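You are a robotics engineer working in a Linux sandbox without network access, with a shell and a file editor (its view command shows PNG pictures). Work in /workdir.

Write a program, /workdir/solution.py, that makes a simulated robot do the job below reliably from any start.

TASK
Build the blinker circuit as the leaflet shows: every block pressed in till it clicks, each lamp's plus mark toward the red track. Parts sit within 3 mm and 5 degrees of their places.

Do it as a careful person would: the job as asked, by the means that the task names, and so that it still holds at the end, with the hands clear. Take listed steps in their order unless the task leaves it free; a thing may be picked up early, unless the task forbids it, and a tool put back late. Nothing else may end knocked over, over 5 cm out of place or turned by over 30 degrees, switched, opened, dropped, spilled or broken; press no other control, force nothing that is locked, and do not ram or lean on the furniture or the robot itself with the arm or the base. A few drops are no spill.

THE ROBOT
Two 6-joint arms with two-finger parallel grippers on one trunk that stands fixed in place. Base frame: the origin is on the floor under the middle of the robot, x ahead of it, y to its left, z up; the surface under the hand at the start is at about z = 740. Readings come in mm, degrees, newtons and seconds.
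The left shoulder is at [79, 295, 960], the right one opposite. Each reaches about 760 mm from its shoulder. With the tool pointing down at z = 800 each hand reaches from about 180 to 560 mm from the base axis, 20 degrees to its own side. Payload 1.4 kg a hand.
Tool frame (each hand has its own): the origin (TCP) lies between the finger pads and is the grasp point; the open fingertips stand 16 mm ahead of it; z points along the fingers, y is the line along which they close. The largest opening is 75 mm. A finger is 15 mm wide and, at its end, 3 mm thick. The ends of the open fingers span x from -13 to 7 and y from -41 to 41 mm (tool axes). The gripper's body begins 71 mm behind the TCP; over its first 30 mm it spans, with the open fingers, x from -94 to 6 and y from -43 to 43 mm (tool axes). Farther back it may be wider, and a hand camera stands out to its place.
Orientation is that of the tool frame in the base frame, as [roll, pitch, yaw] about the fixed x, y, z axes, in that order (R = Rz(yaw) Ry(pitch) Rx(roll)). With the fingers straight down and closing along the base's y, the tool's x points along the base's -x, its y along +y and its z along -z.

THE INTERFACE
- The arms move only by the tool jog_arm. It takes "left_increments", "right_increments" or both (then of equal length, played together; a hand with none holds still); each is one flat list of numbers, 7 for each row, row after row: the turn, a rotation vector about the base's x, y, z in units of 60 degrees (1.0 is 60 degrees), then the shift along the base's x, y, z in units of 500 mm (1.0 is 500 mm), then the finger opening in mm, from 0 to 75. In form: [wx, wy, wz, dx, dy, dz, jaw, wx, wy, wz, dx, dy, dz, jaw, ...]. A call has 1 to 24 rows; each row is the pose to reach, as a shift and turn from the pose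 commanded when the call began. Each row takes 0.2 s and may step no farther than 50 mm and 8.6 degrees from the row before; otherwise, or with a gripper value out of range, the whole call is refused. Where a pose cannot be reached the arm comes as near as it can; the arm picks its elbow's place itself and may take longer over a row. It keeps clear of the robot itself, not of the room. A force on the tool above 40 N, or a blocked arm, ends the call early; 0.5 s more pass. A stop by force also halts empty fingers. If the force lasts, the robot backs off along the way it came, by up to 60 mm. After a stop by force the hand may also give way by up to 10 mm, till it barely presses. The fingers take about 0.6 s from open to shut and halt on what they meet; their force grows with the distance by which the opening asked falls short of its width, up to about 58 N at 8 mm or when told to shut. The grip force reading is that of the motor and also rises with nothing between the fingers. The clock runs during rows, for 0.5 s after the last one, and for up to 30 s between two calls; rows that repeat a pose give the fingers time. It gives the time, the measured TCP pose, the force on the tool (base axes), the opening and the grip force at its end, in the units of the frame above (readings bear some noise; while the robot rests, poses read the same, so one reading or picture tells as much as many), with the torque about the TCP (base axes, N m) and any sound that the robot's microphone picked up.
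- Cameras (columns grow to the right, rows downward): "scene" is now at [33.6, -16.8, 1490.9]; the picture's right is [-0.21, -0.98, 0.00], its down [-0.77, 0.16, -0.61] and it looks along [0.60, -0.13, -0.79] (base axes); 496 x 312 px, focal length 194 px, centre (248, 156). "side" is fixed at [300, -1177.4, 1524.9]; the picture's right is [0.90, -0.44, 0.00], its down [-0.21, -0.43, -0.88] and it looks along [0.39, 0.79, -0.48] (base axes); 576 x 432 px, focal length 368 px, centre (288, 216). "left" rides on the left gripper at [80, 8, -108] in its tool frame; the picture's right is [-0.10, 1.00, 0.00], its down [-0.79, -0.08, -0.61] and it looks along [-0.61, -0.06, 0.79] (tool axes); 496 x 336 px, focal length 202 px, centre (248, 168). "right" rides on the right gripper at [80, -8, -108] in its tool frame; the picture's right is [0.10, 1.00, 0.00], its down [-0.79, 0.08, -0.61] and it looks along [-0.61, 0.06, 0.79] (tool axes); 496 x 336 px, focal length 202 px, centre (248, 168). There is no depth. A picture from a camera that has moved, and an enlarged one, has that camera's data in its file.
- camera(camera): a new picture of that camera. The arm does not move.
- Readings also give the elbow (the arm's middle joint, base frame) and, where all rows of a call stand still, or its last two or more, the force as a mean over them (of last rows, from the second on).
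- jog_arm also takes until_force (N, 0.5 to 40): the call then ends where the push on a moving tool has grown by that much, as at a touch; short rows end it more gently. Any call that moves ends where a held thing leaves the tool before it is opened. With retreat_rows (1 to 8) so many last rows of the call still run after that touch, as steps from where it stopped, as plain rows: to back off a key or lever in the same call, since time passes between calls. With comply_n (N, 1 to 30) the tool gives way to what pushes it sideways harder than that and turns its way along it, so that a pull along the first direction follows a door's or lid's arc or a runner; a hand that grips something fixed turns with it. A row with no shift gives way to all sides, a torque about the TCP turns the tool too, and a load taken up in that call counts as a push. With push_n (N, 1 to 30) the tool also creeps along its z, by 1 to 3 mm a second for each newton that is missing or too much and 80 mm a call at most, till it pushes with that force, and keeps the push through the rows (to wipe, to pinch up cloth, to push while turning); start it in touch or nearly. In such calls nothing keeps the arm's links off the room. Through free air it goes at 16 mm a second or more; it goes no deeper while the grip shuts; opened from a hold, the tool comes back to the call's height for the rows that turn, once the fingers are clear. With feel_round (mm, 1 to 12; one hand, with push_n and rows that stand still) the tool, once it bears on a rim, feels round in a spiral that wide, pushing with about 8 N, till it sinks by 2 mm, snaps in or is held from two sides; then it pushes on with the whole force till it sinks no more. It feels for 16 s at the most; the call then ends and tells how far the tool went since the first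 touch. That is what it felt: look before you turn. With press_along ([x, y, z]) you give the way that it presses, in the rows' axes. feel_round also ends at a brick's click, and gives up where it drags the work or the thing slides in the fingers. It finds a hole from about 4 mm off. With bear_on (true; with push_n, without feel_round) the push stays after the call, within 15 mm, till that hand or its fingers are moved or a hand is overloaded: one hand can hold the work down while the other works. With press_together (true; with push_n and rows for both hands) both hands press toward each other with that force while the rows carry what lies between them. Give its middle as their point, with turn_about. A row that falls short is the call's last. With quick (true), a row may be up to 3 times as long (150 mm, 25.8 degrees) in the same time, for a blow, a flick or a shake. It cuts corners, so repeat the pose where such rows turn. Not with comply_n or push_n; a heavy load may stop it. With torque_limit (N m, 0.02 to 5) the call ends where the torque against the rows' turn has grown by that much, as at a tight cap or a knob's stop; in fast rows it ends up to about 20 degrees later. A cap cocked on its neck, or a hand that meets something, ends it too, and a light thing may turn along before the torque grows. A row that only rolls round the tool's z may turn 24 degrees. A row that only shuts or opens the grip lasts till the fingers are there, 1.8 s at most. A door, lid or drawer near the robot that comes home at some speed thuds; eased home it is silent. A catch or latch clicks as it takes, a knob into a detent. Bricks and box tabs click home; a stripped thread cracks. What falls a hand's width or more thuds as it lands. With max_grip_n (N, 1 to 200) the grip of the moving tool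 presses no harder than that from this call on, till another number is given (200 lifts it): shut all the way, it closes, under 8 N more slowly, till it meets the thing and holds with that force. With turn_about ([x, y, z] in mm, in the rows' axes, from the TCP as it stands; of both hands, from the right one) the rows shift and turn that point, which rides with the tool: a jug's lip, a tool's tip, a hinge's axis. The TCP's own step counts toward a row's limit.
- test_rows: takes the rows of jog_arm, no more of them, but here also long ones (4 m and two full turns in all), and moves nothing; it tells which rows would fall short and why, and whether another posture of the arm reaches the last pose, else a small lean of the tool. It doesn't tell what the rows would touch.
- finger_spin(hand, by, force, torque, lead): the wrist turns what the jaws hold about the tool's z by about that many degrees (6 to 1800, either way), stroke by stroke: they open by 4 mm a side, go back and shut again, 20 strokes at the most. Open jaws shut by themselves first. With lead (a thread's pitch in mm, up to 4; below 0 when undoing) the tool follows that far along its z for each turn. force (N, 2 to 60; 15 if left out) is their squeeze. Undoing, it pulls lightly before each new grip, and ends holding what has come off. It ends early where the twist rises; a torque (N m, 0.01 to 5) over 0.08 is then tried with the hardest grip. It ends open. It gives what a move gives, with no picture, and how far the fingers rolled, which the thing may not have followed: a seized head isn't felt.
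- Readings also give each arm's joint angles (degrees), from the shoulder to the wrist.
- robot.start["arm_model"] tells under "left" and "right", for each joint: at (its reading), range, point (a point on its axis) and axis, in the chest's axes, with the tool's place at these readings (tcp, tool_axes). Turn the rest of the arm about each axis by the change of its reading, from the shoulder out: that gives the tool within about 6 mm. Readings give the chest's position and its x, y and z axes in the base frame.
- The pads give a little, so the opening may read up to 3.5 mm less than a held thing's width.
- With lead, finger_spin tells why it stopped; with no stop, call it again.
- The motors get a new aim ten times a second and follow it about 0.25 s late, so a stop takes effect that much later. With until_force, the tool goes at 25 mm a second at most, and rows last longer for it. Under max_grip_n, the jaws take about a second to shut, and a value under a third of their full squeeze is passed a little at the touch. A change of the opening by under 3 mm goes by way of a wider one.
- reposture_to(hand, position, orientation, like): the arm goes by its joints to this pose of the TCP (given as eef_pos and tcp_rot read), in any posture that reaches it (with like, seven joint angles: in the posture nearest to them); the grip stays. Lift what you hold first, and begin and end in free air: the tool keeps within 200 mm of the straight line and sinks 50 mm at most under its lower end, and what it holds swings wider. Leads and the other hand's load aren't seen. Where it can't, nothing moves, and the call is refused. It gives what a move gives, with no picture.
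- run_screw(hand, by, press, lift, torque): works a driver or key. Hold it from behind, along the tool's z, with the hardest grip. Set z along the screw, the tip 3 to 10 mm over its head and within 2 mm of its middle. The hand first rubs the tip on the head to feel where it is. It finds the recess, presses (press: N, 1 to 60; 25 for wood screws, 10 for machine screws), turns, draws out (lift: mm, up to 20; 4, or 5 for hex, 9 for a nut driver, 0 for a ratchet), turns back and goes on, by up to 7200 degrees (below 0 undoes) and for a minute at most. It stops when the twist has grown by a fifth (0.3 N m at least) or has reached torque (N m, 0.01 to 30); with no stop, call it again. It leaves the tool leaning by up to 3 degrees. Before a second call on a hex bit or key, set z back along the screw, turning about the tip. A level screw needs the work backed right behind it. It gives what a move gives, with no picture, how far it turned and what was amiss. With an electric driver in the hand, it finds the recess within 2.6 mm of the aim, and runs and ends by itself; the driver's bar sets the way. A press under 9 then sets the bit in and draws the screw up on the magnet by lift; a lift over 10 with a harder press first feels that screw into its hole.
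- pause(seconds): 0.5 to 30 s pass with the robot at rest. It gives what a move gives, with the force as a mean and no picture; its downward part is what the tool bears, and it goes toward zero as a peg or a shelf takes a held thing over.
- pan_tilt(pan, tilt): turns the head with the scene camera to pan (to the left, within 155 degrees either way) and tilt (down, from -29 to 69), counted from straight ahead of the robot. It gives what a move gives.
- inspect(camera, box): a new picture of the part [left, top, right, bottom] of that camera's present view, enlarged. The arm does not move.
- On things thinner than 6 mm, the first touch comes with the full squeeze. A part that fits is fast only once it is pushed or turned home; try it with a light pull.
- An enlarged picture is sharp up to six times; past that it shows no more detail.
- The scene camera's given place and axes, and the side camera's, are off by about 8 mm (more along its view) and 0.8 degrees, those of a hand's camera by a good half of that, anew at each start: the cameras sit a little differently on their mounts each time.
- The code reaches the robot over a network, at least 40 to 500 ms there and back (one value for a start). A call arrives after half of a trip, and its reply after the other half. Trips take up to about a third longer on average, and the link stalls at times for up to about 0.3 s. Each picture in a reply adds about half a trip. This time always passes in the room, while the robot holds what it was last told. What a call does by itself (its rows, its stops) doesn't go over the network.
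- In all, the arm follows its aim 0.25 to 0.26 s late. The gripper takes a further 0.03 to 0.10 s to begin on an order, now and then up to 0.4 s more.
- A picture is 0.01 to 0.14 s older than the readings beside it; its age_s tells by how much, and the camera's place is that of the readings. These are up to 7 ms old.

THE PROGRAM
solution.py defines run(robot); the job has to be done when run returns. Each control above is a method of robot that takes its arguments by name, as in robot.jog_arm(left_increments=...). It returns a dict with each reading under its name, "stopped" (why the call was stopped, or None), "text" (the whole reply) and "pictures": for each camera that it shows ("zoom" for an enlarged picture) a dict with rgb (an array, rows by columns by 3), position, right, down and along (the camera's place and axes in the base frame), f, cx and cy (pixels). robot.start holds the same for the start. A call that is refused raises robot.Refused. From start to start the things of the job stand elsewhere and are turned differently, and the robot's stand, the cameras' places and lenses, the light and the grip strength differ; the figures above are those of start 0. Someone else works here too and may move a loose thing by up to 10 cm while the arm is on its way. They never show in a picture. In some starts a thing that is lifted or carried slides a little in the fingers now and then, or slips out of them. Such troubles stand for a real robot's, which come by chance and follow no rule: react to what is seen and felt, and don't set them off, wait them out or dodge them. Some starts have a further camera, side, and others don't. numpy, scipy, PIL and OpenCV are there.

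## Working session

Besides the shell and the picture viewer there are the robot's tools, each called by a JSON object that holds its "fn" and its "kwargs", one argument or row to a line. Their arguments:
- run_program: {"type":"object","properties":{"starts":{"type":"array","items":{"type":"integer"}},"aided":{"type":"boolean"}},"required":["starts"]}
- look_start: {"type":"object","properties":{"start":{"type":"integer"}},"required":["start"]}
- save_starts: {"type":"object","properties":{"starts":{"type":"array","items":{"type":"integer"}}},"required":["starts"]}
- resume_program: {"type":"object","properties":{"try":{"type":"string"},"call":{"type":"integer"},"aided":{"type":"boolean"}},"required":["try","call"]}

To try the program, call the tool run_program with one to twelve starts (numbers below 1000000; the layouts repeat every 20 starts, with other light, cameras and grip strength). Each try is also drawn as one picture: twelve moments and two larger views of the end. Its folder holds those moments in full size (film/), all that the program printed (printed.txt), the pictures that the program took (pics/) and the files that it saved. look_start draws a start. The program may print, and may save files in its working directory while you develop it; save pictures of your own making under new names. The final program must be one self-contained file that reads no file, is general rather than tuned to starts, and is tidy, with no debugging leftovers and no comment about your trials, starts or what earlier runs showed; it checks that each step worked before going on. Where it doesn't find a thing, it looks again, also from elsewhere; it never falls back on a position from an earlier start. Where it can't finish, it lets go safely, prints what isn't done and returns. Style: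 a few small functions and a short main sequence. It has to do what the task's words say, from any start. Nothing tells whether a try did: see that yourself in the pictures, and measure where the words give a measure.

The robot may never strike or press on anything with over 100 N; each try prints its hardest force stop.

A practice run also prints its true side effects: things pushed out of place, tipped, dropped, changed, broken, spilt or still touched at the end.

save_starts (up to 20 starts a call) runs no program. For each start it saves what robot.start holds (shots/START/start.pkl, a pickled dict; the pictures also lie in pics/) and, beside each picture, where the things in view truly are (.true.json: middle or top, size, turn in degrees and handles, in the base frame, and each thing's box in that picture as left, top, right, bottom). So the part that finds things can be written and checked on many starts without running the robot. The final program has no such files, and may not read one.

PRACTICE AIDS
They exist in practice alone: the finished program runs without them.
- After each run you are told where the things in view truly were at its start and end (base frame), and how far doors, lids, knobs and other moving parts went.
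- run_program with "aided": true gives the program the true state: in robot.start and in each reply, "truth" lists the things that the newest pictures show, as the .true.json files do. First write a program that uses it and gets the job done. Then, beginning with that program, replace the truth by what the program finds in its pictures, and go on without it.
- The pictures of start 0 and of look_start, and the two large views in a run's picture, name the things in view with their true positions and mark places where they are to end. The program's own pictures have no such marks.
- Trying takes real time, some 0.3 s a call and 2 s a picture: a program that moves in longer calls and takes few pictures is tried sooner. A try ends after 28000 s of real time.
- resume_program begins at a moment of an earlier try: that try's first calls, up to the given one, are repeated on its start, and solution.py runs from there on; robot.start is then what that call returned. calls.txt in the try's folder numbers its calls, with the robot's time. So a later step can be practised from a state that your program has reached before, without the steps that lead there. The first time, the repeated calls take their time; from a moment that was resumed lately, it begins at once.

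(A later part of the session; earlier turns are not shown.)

{"fn": "run_program", "kwargs": {
  "starts": [43,44,45,46,47,48,49,50]
}}

```text
start 43: the program ran to its end; ended at 649 s after 450 calls; force stops 0; side effects: none; picture: runs/028_start43/film.png
truly, at the start (base frame, mm): transistor block middle [496.0, 215.0, 774.0], turned -90.0 degrees; transistor block middle [336.0, -321.0, 774.0], turned 0.0 degrees; capacitor block middle [336.0, 215.0, 776.0], turned -90.0 degrees; capacitor block middle [496.0, -321.0, 776.0], turned -90.0 degrees; yellow resistor block middle [416.0, -255.0, 773.0], turned -90.0 degrees; yellow resistor block middle [336.0, 281.0, 773.0], turned 0.0 degrees; blue resistor block middle [416.0, 281.0, 773.0], turned -90.0 degrees; blue resistor block middle [496.0, -255.0, 773.0], turned 0.0 degrees; red lamp block middle [416.0, -321.0, 776.0], turned -90.0 degrees; green lamp block middle [416.0, 215.0, 776.0], turned 0.0 degrees; key block middle [336.0, -255.0, 774.0], turned -90.0 degrees; bridge block middle [496.0, 281.0, 770.0], turned -90.0 degrees; socket panel middle [426.0, -20.0, 762.0], turned -90.0 degrees; blue work board middle [416.0, -20.0, 753.0], turned -90.0 degrees; black banana plug middle [520.0, 488.0, 746.0], turned 112.0 degrees; yellow banana plug middle [520.0, 464.0, 746.0], turned 91.0 degrees
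truly, at the end (base frame, mm): transistor block middle [376.0, 75.0, 782.0], turned -90.0 degrees; transistor block middle [376.0, -155.0, 782.0], turned -90.0 degrees; capacitor block middle [406.0, 28.0, 784.0], turned -90.0 degrees; capacitor block middle [406.0, -108.0, 784.0], turned -90.0 degrees; yellow resistor block middle [434.0, -155.0, 781.0], turned -90.0 degrees; yellow resistor block middle [434.0, 75.0, 781.0], turned -90.0 degrees; blue resistor block middle [466.0, -10.0, 781.0], turned -90.0 degrees; blue resistor block middle [466.0, -70.0, 781.0], turned 90.0 degrees; red lamp block middle [484.0, 75.0, 784.0], turned -90.0 degrees; green lamp block middle [484.0, -155.0, 784.0], turned -90.0 degrees; key block middle [518.0, 118.0, 783.0], turned -90.0 degrees; bridge block middle [334.0, 118.0, 779.0], turned -91.0 degrees; red banana plug middle [520.0, 360.0, 746.0], turned 94.0 degrees; knurled nut middle [519.0, -445.0, 757.0], turned 180.0 degrees; socket panel middle [426.0, -20.0, 762.0], turned -90.0 degrees; blue work board middle [416.0, -20.0, 753.0], turned -90.0 degrees
All blocks have clicked in.

start 44: the program ran to its end; ended at 675 s after 457 calls; force stops 0; side effects: none; picture: runs/028_start44/film.png
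truly, at the start (base frame, mm): transistor block middle [496.0, 215.0, 774.0], turned -90.0 degrees; transistor block middle [336.0, -321.0, 774.0], turned 0.0 degrees; capacitor block middle [336.0, 215.0, 776.0], turned -90.0 degrees; capacitor block middle [496.0, -321.0, 776.0], turned -90.0 degrees; yellow resistor block middle [416.0, -255.0, 773.0], turned -90.0 degrees; yellow resistor block middle [336.0, 281.0, 773.0], turned 0.0 degrees; blue resistor block middle [416.0, 281.0, 773.0], turned -90.0 degrees; blue resistor block middle [496.0, -255.0, 773.0], turned 0.0 degrees; red lamp block middle [416.0, -321.0, 776.0], turned -90.0 degrees; green lamp block middle [416.0, 215.0, 776.0], turned 0.0 degrees; key block middle [336.0, -255.0, 774.0], turned -90.0 degrees; bridge block middle [496.0, 281.0, 770.0], turned -90.0 degrees; socket panel middle [426.0, -20.0, 762.0], turned -90.0 degrees; blue work board middle [416.0, -20.0, 753.0], turned -90.0 degrees; red banana plug middle [520.0, 360.0, 746.0], turned 94.0 degrees; red banana plug middle [520.0, 400.0, 746.0], turned 117.0 degrees
truly, at the end (base frame, mm): transistor block middle [375.0, 75.0, 782.0], turned -90.0 degrees; transistor block middle [376.0, -155.0, 782.0], turned -90.0 degrees; capacitor block middle [405.0, 28.0, 784.0], turned -90.0 degrees; capacitor block middle [406.0, -108.0, 784.0], turned -90.0 degrees; yellow resistor block middle [434.0, -155.0, 781.0], turned -89.0 degrees; yellow resistor block middle [433.0, 75.0, 781.0], turned -89.0 degrees; blue resistor block middle [465.0, -10.0, 781.0], turned -89.0 degrees; blue resistor block middle [466.0, -70.0, 781.0], turned 90.0 degrees; red lamp block middle [483.0, 75.0, 784.0], turned -90.0 degrees; green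 lamp block middle [484.0, -155.0, 784.0], turned -90.0 degrees; key block middle [517.0, 118.0, 783.0], turned -90.0 degrees; bridge block middle [333.0, 118.0, 779.0], turned -90.0 degrees; red banana plug middle [520.0, 360.0, 746.0], turned 94.0 degrees; red banana plug middle [520.0, 400.0, 746.0], turned 117.0 degrees; knurled nut middle [519.0, -445.0, 757.0], turned -180.0 degrees; yellow banana plug middle [520.0, 424.0, 746.0], turned -95.0 degrees
All blocks have clicked in.

start 45: the program ran to its end; ended at 748 s after 516 calls; force stops 0; side effects: none; picture: runs/028_start45/film.png
truly, at the start (base frame, mm): transistor block middle [496.0, 215.0, 774.0], turned -90.0 degrees; transistor block middle [336.0, -321.0, 774.0], turned 0.0 degrees; capacitor block middle [336.0, 215.0, 776.0], turned -90.0 degrees; capacitor block middle [496.0, -321.0, 776.0], turned -90.0 degrees; yellow resistor block middle [416.0, -255.0, 773.0], turned -90.0 degrees; yellow resistor block middle [336.0, 281.0, 773.0], turned 0.0 degrees; blue resistor block middle [416.0, 281.0, 773.0], turned -90.0 degrees; blue resistor block middle [496.0, -255.0, 773.0], turned 0.0 degrees; red lamp block middle [416.0, -321.0, 776.0], turned -90.0 degrees; green lamp block middle [416.0, 215.0, 776.0], turned 0.0 degrees; key block middle [336.0, -255.0, 774.0], turned -90.0 degrees; bridge block middle [496.0, 281.0, 770.0], turned -90.0 degrees; socket panel middle [426.0, -20.0, 762.0], turned -90.0 degrees; blue work board middle [416.0, -20.0, 753.0], turned -90.0 degrees; red banana plug middle [520.0, 360.0, 746.0], turned 94.0 degrees; red banana plug middle [520.0, 400.0, 746.0], turned 117.0 degrees
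truly, at the end (base frame, mm): transistor block middle [376.0, 75.0, 782.0], turned -90.0 degrees; transistor block middle [375.0, -155.0, 782.0], turned -90.0 degrees; capacitor block middle [406.0, 28.0, 784.0], turned -90.0 degrees; capacitor block middle [405.0, -108.0, 784.0], turned -91.0 degrees; yellow resistor block middle [433.0, -155.0, 781.0], turned -90.0 degrees; yellow resistor block middle [434.0, 75.0, 781.0], turned -89.0 degrees; blue resistor block middle [466.0, -10.0, 781.0], turned -90.0 degrees; blue resistor block middle [465.0, -70.0, 781.0], turned 90.0 degrees; red lamp block middle [484.0, 75.0, 784.0], turned -90.0 degrees; green lamp block middle [483.0, -155.0, 784.0], turned -90.0 degrees; key block middle [518.0, 118.0, 783.0], turned -92.0 degrees; bridge block middle [334.0, 118.0, 779.0], turned -91.0 degrees; knurled nut middle [519.0, -445.0, 757.0], turned -180.0 degrees; socket panel middle [426.0, -20.0, 762.0], turned -90.0 degrees; blue work board middle [416.0, -20.0, 753.0], turned -90.0 degrees; red patch lead middle [670.0, 380.0, 742.0]
truly, parts that move: brown mailer front wall turns from 90 (shut) to 0 (open) degrees: 0 at the start, 0 to 0 on the way, 0 at the end
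All blocks have clicked in.

start 46: the program ran to its end; ended at 789 s after 471 calls; force stops 0; side effects: none; picture: runs/028_start46/film.png
truly, at the start (base frame, mm): transistor block middle [496.0, 215.0, 774.0], turned -90.0 degrees; transistor block middle [336.0, -321.0, 774.0], turned 0.0 degrees; capacitor block middle [336.0, 215.0, 776.0], turned -90.0 degrees; capacitor block middle [496.0, -321.0, 776.0], turned -90.0 degrees; yellow resistor block middle [416.0, -255.0, 773.0], turned -90.0 degrees; yellow resistor block middle [336.0, 281.0, 773.0], turned 0.0 degrees; blue resistor block middle [416.0, 281.0, 773.0], turned -90.0 degrees; blue resistor block middle [496.0, -255.0, 773.0], turned 0.0 degrees; red lamp block middle [416.0, -321.0, 776.0], turned -90.0 degrees; green lamp block middle [416.0, 215.0, 776.0], turned 0.0 degrees; key block middle [336.0, -255.0, 774.0], turned -90.0 degrees; bridge block middle [496.0, 281.0, 770.0], turned -90.0 degrees; socket panel middle [426.0, -20.0, 762.0], turned -90.0 degrees; blue work board middle [416.0, -20.0, 753.0], turned -90.0 degrees; red banana plug middle [520.0, 360.0, 746.0], turned 94.0 degrees; red banana plug middle [520.0, 400.0, 746.0], turned 117.0 degrees
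truly, at the end (base frame, mm): transistor block middle [376.0, 75.0, 782.0], turned -90.0 degrees; transistor block middle [375.0, -155.0, 782.0], turned -90.0 degrees; capacitor block middle [406.0, 28.0, 784.0], turned -90.0 degrees; capacitor block middle [405.0, -108.0, 784.0], turned -90.0 degrees; yellow resistor block middle [433.0, -155.0, 781.0], turned -90.0 degrees; yellow resistor block middle [434.0, 75.0, 781.0], turned -90.0 degrees; blue resistor block middle [466.0, -10.0, 781.0], turned -90.0 degrees; blue resistor block middle [465.0, -70.0, 781.0], turned 90.0 degrees; red lamp block middle [484.0, 75.0, 784.0], turned -90.0 degrees; green lamp block middle [483.0, -155.0, 784.0], turned -90.0 degrees; key block middle [518.0, 118.0, 783.0], turned -90.0 degrees; bridge block middle [334.0, 118.0, 779.0], turned -91.0 degrees; red banana plug middle [520.0, 360.0, 746.0], turned 94.0 degrees; knurled nut middle [519.0, -445.0, 757.0], turned -180.0 degrees; red banana plug middle [520.0, 400.0, 746.0], turned 117.0 degrees; yellow banana plug middle [520.0, 424.0, 746.0], turned -95.0 degrees
All blocks have clicked in.

start 47: the program ran to its end; ended at 739 s after 434 calls; force stops 0; side effects: none; picture: runs/028_start47/film.png
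truly, at the start (base frame, mm): transistor block middle [496.0, 215.0, 774.0], turned -90.0 degrees; transistor block middle [336.0, -321.0, 774.0], turned 0.0 degrees; capacitor block middle [336.0, 215.0, 776.0], turned -90.0 degrees; capacitor block middle [496.0, -321.0, 776.0], turned -90.0 degrees; yellow resistor block middle [416.0, -255.0, 773.0], turned -90.0 degrees; yellow resistor block middle [336.0, 281.0, 773.0], turned 0.0 degrees; blue resistor block middle [416.0, 281.0, 773.0], turned -90.0 degrees; blue resistor block middle [496.0, -255.0, 773.0], turned 0.0 degrees; red lamp block middle [416.0, -321.0, 776.0], turned -90.0 degrees; green lamp block middle [416.0, 215.0, 776.0], turned 0.0 degrees; key block middle [336.0, -255.0, 774.0], turned -90.0 degrees; bridge block middle [496.0, 281.0, 770.0], turned -90.0 degrees; socket panel middle [426.0, -20.0, 762.0], turned -90.0 degrees; blue work board middle [416.0, -20.0, 753.0], turned -90.0 degrees; blinker leaflet middle [693.0, -20.0, 873.0], turned -87.0 degrees; red banana plug middle [520.0, 360.0, 746.0], turned 94.0 degrees
truly, at the end (base frame, mm): transistor block middle [376.0, 75.0, 782.0], turned -90.0 degrees; transistor block middle [376.0, -155.0, 782.0], turned -90.0 degrees; capacitor block middle [406.0, 28.0, 784.0], turned -90.0 degrees; capacitor block middle [406.0, -108.0, 784.0], turned -90.0 degrees; yellow resistor block middle [434.0, -155.0, 781.0], turned -90.0 degrees; yellow resistor block middle [434.0, 75.0, 781.0], turned -89.0 degrees; blue resistor block middle [466.0, -10.0, 781.0], turned -90.0 degrees; blue resistor block middle [466.0, -70.0, 781.0], turned 90.0 degrees; red lamp block middle [484.0, 75.0, 784.0], turned -90.0 degrees; green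 lamp block middle [484.0, -155.0, 784.0], turned -90.0 degrees; key block middle [518.0, 118.0, 783.0], turned -90.0 degrees; bridge block middle [334.0, 118.0, 779.0], turned -90.0 degrees; knurled nut middle [519.0, -445.0, 757.0], turned 180.0 degrees; socket panel middle [426.0, -20.0, 762.0], turned -90.0 degrees; blue work board middle [416.0, -20.0, 753.0], turned -90.0 degrees; red patch lead middle [670.0, 380.0, 742.0]
All blocks have clicked in.

start 48: the program ran to its end; ended at 852 s after 441 calls; force stops 0; side effects: none; picture: runs/028_start48/film.png
truly, at the start (base frame, mm): transistor block middle [496.0, 215.0, 774.0], turned -90.0 degrees; transistor block middle [336.0, -321.0, 774.0], turned 0.0 degrees; capacitor block middle [336.0, 215.0, 776.0], turned -90.0 degrees; capacitor block middle [496.0, -321.0, 776.0], turned -90.0 degrees; yellow resistor block middle [416.0, -255.0, 773.0], turned -90.0 degrees; yellow resistor block middle [336.0, 281.0, 773.0], turned 0.0 degrees; blue resistor block middle [416.0, 281.0, 773.0], turned -90.0 degrees; blue resistor block middle [496.0, -255.0, 773.0], turned 0.0 degrees; red lamp block middle [416.0, -321.0, 776.0], turned -90.0 degrees; green lamp block middle [416.0, 215.0, 776.0], turned 0.0 degrees; key block middle [336.0, -255.0, 774.0], turned -90.0 degrees; bridge block middle [496.0, 281.0, 770.0], turned -90.0 degrees; socket panel middle [426.0, -20.0, 762.0], turned -90.0 degrees; blue work board middle [416.0, -20.0, 753.0], turned -90.0 degrees; red banana plug middle [520.0, 360.0, 746.0], turned 94.0 degrees; red banana plug middle [520.0, 400.0, 746.0], turned 117.0 degrees
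truly, at the end (base frame, mm): transistor block middle [376.0, 75.0, 782.0], turned -90.0 degrees; transistor block middle [375.0, -155.0, 782.0], turned -90.0 degrees; capacitor block middle [406.0, 28.0, 784.0], turned -91.0 degrees; capacitor block middle [406.0, -108.0, 784.0], turned -91.0 degrees; yellow resistor block middle [433.0, -155.0, 781.0], turned -91.0 degrees; yellow resistor block middle [434.0, 75.0, 781.0], turned -90.0 degrees; blue resistor block middle [466.0, -10.0, 781.0], turned -90.0 degrees; blue resistor block middle [466.0, -70.0, 781.0], turned 90.0 degrees; red lamp block middle [484.0, 75.0, 784.0], turned -90.0 degrees; green lamp block middle [483.0, -155.0, 784.0], turned -90.0 degrees; key block middle [518.0, 118.0, 783.0], turned -90.0 degrees; bridge block middle [334.0, 118.0, 779.0], turned -91.0 degrees; knurled nut middle [519.0, -445.0, 757.0], turned 180.0 degrees; socket panel middle [426.0, -20.0, 762.0], turned -90.0 degrees; blue work board middle [416.0, -20.0, 753.0], turned -90.0 degrees; red patch lead middle [670.0, 380.0, 742.0]
All blocks have clicked in.

start 49: the program ran to its end; ended at 690 s after 454 calls; force stops 0; side effects: none; picture: runs/028_start49/film.png
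truly, at the start (base frame, mm): transistor block middle [496.0, 215.0, 774.0], turned -90.0 degrees; transistor block middle [336.0, -321.0, 774.0], turned 0.0 degrees; capacitor block middle [336.0, 215.0, 776.0], turned -90.0 degrees; capacitor block middle [496.0, -321.0, 776.0], turned -90.0 degrees; yellow resistor block middle [416.0, -255.0, 773.0], turned -90.0 degrees; yellow resistor block middle [336.0, 281.0, 773.0], turned 0.0 degrees; blue resistor block middle [416.0, 281.0, 773.0], turned -90.0 degrees; blue resistor block middle [496.0, -255.0, 773.0], turned 0.0 degrees; red lamp block middle [416.0, -321.0, 776.0], turned -90.0 degrees; green lamp block middle [416.0, 215.0, 776.0], turned 0.0 degrees; key block middle [336.0, -255.0, 774.0], turned -90.0 degrees; bridge block middle [496.0, 281.0, 770.0], turned -90.0 degrees; socket panel middle [426.0, -20.0, 762.0], turned -90.0 degrees; blue work board middle [416.0, -20.0, 753.0], turned -90.0 degrees; red banana plug middle [520.0, 360.0, 746.0], turned 94.0 degrees; red banana plug middle [520.0, 400.0, 746.0], turned 117.0 degrees
truly, at the end (base frame, mm): transistor block middle [376.0, 75.0, 782.0], turned -90.0 degrees; transistor block middle [375.0, -155.0, 782.0], turned -90.0 degrees; capacitor block middle [406.0, 28.0, 784.0], turned -90.0 degrees; capacitor block middle [406.0, -108.0, 784.0], turned -90.0 degrees; yellow resistor block middle [433.0, -155.0, 781.0], turned -90.0 degrees; yellow resistor block middle [434.0, 75.0, 781.0], turned -90.0 degrees; blue resistor block middle [466.0, -10.0, 781.0], turned -90.0 degrees; blue resistor block middle [466.0, -70.0, 781.0], turned 90.0 degrees; red lamp block middle [484.0, 75.0, 784.0], turned -90.0 degrees; green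 lamp block middle [483.0, -155.0, 784.0], turned -89.0 degrees; key block middle [518.0, 118.0, 783.0], turned -90.0 degrees; bridge block middle [334.0, 118.0, 779.0], turned -90.0 degrees; red banana plug middle [520.0, 360.0, 746.0], turned 94.0 degrees; red banana plug middle [520.0, 400.0, 746.0], turned 117.0 degrees; knurled nut middle [519.0, -445.0, 757.0], turned 180.0 degrees; yellow banana plug middle [520.0, 424.0, 746.0], turned -95.0 degrees
All blocks have clicked in.

start 50: the program ran to its end; ended at 658 s after 459 calls; force stops 0; side effects: none; picture: runs/028_start50/film.png
truly, at the start (base frame, mm): transistor block middle [496.0, 215.0, 774.0], turned -90.0 degrees; transistor block middle [336.0, -321.0, 774.0], turned 0.0 degrees; capacitor block middle [336.0, 215.0, 776.0], turned -90.0 degrees; capacitor block middle [496.0, -321.0, 776.0], turned -90.0 degrees; yellow resistor block middle [416.0, -255.0, 773.0], turned -90.0 degrees; yellow resistor block middle [336.0, 281.0, 773.0], turned 0.0 degrees; blue resistor block middle [416.0, 281.0, 773.0], turned -90.0 degrees; blue resistor block middle [496.0, -255.0, 773.0], turned 0.0 degrees; red lamp block middle [416.0, -321.0, 776.0], turned -90.0 degrees; green lamp block middle [416.0, 215.0, 776.0], turned 0.0 degrees; key block middle [336.0, -255.0, 774.0], turned -90.0 degrees; bridge block middle [496.0, 281.0, 770.0], turned -90.0 degrees; socket panel middle [426.0, -20.0, 762.0], turned -90.0 degrees; blue work board middle [416.0, -20.0, 753.0], turned -90.0 degrees; red banana plug middle [520.0, 360.0, 746.0], turned 94.0 degrees; red banana plug middle [520.0, 400.0, 746.0], turned 117.0 degrees
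truly, at the end (base frame, mm): transistor block middle [376.0, 75.0, 782.0], turned -90.0 degrees; transistor block middle [375.0, -155.0, 782.0], turned -90.0 degrees; capacitor block middle [406.0, 28.0, 784.0], turned -90.0 degrees; capacitor block middle [405.0, -108.0, 784.0], turned -90.0 degrees; yellow resistor block middle [433.0, -155.0, 781.0], turned -90.0 degrees; yellow resistor block middle [434.0, 75.0, 781.0], turned -90.0 degrees; blue resistor block middle [466.0, -10.0, 781.0], turned -90.0 degrees; blue resistor block middle [465.0, -70.0, 781.0], turned 90.0 degrees; red lamp block middle [484.0, 75.0, 784.0], turned -90.0 degrees; green lamp block middle [483.0, -155.0, 784.0], turned -90.0 degrees; key block middle [518.0, 118.0, 783.0], turned -91.0 degrees; bridge block middle [334.0, 118.0, 779.0], turned -91.0 degrees; red banana plug middle [520.0, 360.0, 746.0], turned 94.0 degrees; red banana plug middle [520.0, 400.0, 746.0], turned 117.0 degrees; knurled nut middle [519.0, -445.0, 757.0], turned -180.0 degrees; yellow banana plug middle [520.0, 424.0, 746.0], turned -95.0 degrees
All blocks have clicked in.
```

```bash
cd /workdir; for d in runs/027* runs/028*; do printf "%s same=%s close_pictures=%s printed=%s\n" $d "$(cmp -s $d/solution.py solution.py && echo yes || echo NO)" "$(grep -c inspect $d/calls.txt)" "$(tr '\n' '|' < $d/printed.txt)"; done; echo; cut -d' ' -f4- runs/02[78]*/calls.txt | sort | uniq -c; echo; grep -n "^import\|^from\|print(" solution.py; grep -n -i "open(\|pickle\|truth\|imwrite\|/workdir" solution.py; awk 'length>120' solution.py | wc -l; ls runs/028_start50/pics | tail -8
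```

```text
runs/027_start38 same=yes close_pictures=39 printed=All blocks have clicked in.|
runs/027_start39 same=yes close_pictures=39 printed=All blocks have clicked in.|
runs/027_start40 same=yes close_pictures=38 printed=All blocks have clicked in.|
runs/027_start41 same=yes close_pictures=39 printed=All blocks have clicked in.|
runs/027_start42 same=yes close_pictures=39 printed=All blocks have clicked in.|
runs/028_start43 same=yes close_pictures=40 printed=All blocks have clicked in.|
runs/028_start44 same=yes close_pictures=42 printed=All blocks have clicked in.|
runs/028_start45 same=yes close_pictures=43 printed=All blocks have clicked in.|
runs/028_start46 same=yes close_pictures=40 printed=All blocks have clicked in.|
runs/028_start47 same=yes close_pictures=40 printed=All blocks have clicked in.|
runs/028_start48 same=yes close_pictures=41 printed=All blocks have clicked in.|
runs/028_start49 same=yes close_pictures=38 printed=All blocks have clicked in.|
runs/028_start50 same=yes close_pictures=41 printed=All blocks have clicked in.|

   1324 camera
    519 inspect
   4091 jog_arm

7:from contextlib import suppress
8:from dataclasses import dataclass
9:from itertools import product
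11:import cv2
12:import numpy as np
13:from numpy.linalg import inv, norm
14:from scipy import ndimage
15:from scipy.spatial.transform import Rotation
871:            print(f"{name}: {trouble}")
889:        print(trouble)
893:    print("Not done: " + ", ".join(step[0] for step in steps) if steps else "All blocks have clicked in.")
0
493_left.json
493_left.png
495_left.json
495_left.png
497_left.json
497_left.png
499_left.json
499_left.png
```

View /workdir/runs/028_start50/film.png

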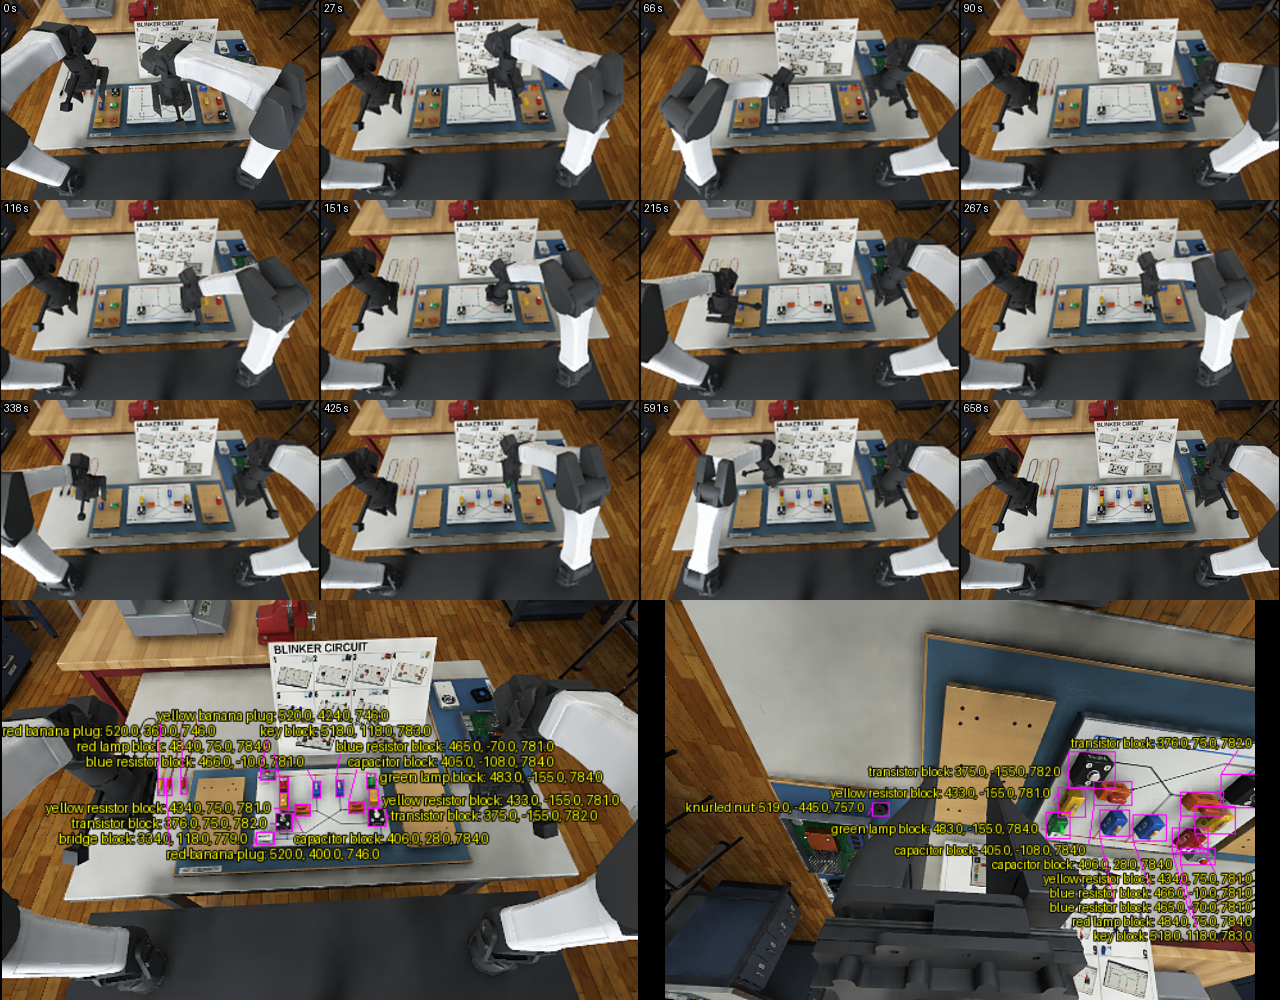

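```bash
cd /workdir; python3 - <<'EOF'
import glob, json, cv2, numpy as np
d='runs/028_start50/pics'
lamps={'red':np.array([484,75,792.]),'green':np.array([483,-155,792.])}
files=sorted(glob.glob(d+'/*.json'))
print(json.load(open(files[-1])))
EOF
ls runs/028_start50/pics | grep png | tail -62 | tr '\n' ' '
```

```text
{'position': [341.9, 233.9, 883.6], 'right': [0.9963, -0.084, 0.017], 'down': [-0.0585, -0.5227, 0.8505], 'along': [-0.0625, -0.8484, -0.5258], 'f': 202.5, 'cx': 248.0, 'cy': 168.0, 'age_s': 0.031}
288_left.png 290_left.png 293_left.png 301_left.png 302_zoom.png 312_left.png 313_zoom.png 315_left.png 317_left.png 319_left.png 321_left.png 331_right.png 332_zoom.png 342_right.png 343_zoom.png 345_right.png 347_right.png 349_right.png 358_right.png 359_zoom.png 368_right.png 369_zoom.png 371_right.png 373_right.png 375_right.png 377_right.png 379_right.png 389_left.png 390_zoom.png 399_left.png 400_zoom.png 403_left.png 405_left.png 407_left.png 415_right.png 416_zoom.png 426_right.png 427_zoom.png 429_right.png 431_right.png 441_left.png 442_zoom.png 451_left.png 452_zoom.png 454_left.png 456_left.png 458_left.png 460_left.png 463_left.png 470_left.png 471_zoom.png 479_left.png 480_zoom.png 482_left.png 484_left.png 487_left.png 489_left.png 491_left.png 493_left.png 495_left.png 497_left.png 499_left.png 
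```

```bash
cd /workdir; python3 - <<'EOF'
import json, cv2, numpy as np
d='runs/028_start50/pics/'
tiles=[]
for name,p in (('431_right',(483,-155,792)),('429_right',(483,-155,792)),('451_left',(484,75,792)),('479_left',(484,75,792)),('441_left',(484,75,792)),('426_right',(483,-155,792))):
    im=cv2.imread(d+name+'.png'); 
    tiles.append(cv2.resize(im,None,fx=1.3,fy=1.3,interpolation=cv2.INTER_CUBIC)); cv2.putText(tiles[-1],name,(5,20),0,.7,(0,255,255),2)
cv2.imwrite('pics/lamps50.png',np.vstack([np.hstack(tiles[i:i+2]) for i in (0,2,4)]))
EOF
```

```text
(no output)
```

View /workdir/pics/lamps50.png

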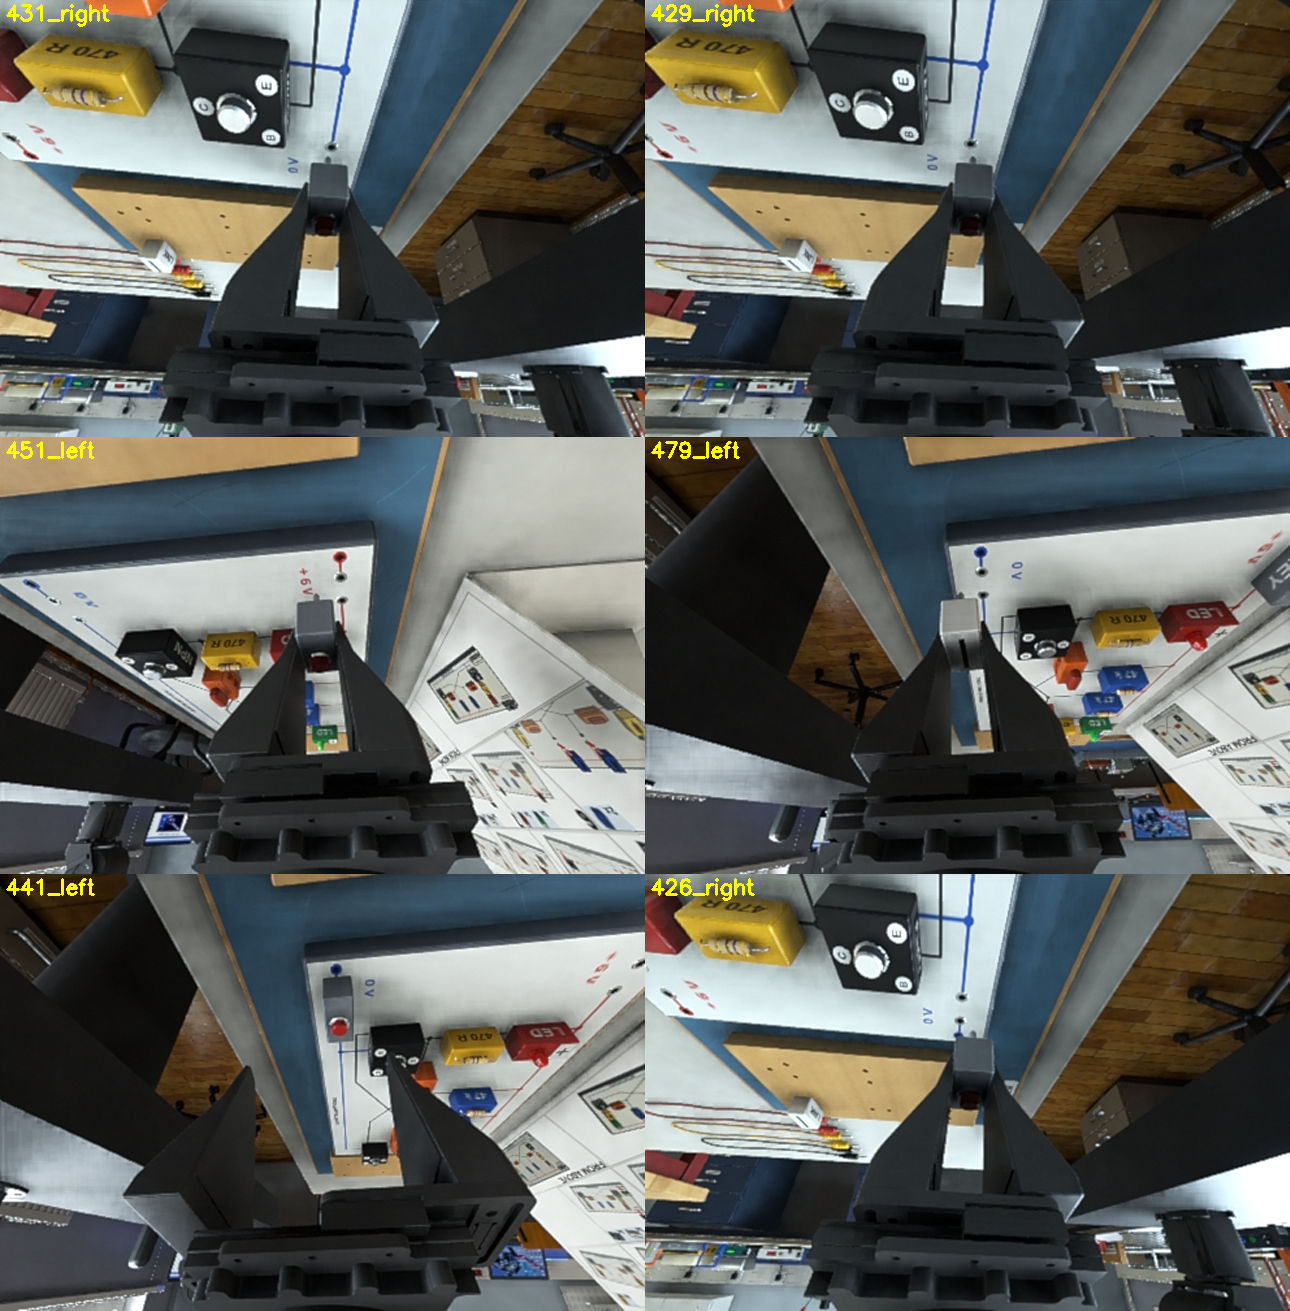

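```bash
cd /workdir; python3 - <<'EOF'
import cv2, numpy as np
d='runs/028_start50/pics/'
def tile(name,box=None):
    im=cv2.imread(d+name+'.png')
    if box: im=im[box[1]:box[3],box[0]:box[2]]
    im=cv2.resize(im,(600,400),interpolation=cv2.INTER_CUBIC); cv2.putText(im,name,(5,20),0,.7,(0,255,255),2); return im
t=[tile('441_left',(370,95,475,165)),tile('451_left',(212,205,287,255)),tile('407_left',(150,60,345,190)),tile('379_right',(150,60,345,190))]
cv2.imwrite('pics/lamps50b.png',np.vstack([np.hstack(t[:2]),np.hstack(t[2:])]))
EOF
```

```text
(no output)
```

View /workdir/pics/lamps50b.png

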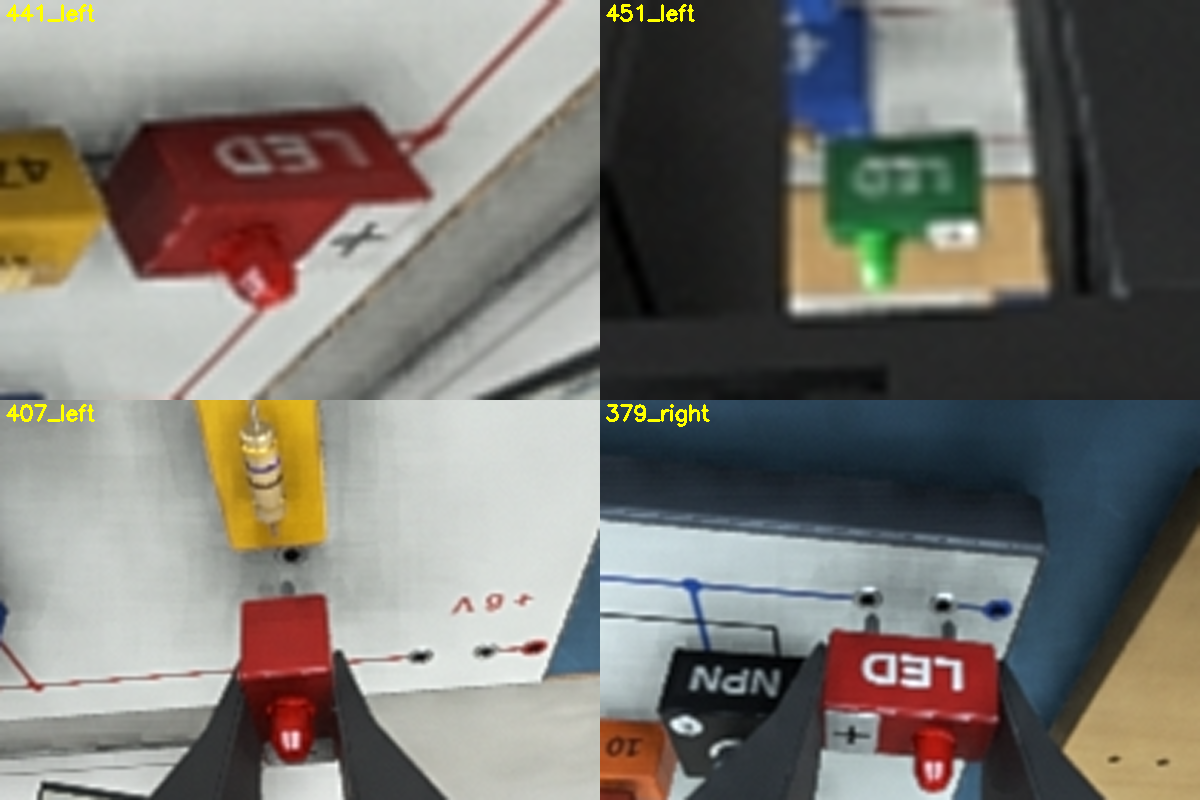

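```bash
cd /workdir; python3 - <<'EOF'
import glob, json
for d in sorted(glob.glob('runs/02[78]_*')):
    f0=[json.load(open(p))['f'] for p in sorted(glob.glob(d+'/pics/*_left.json'))][-1]
    z=[json.load(open(p))['f']/f0 for p in sorted(glob.glob(d+'/pics/*_zoom.json'))]
    near=lambda v:sum(abs(x/v-1)<0.07 for x in z)
    print(d,'fingertips',near(2),'tray',near(1.7),'picks',near(2.5),'held',near(3.4),'extra looks at a held block',near(3.4)-near(2.5),'of',len(z))
EOF
```

```text
runs/027_start38 fingertips 6 tray 2 picks 15 held 16 extra looks at a held block 1 of 39
runs/027_start39 fingertips 6 tray 2 picks 15 held 16 extra looks at a held block 1 of 39
runs/027_start40 fingertips 6 tray 2 picks 15 held 15 extra looks at a held block 0 of 38
runs/027_start41 fingertips 6 tray 2 picks 15 held 16 extra looks at a held block 1 of 39
runs/027_start42 fingertips 6 tray 2 picks 15 held 16 extra looks at a held block 1 of 39
runs/028_start43 fingertips 6 tray 2 picks 15 held 17 extra looks at a held block 2 of 40
runs/028_start44 fingertips 6 tray 2 picks 15 held 19 extra looks at a held block 4 of 42
runs/028_start45 fingertips 6 tray 2 picks 15 held 20 extra looks at a held block 5 of 43
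runs/028_start46 fingertips 6 tray 2 picks 15 held 17 extra looks at a held block 2 of 40
runs/028_start47 fingertips 6 tray 2 picks 15 held 17 extra looks at a held block 2 of 40
runs/028_start48 fingertips 6 tray 2 picks 15 held 18 extra looks at a held block 3 of 41
runs/028_start49 fingertips 6 tray 2 picks 15 held 15 extra looks at a held block 0 of 38
runs/028_start50 fingertips 6 tray 2 picks 15 held 18 extra looks at a held block 3 of 41
```

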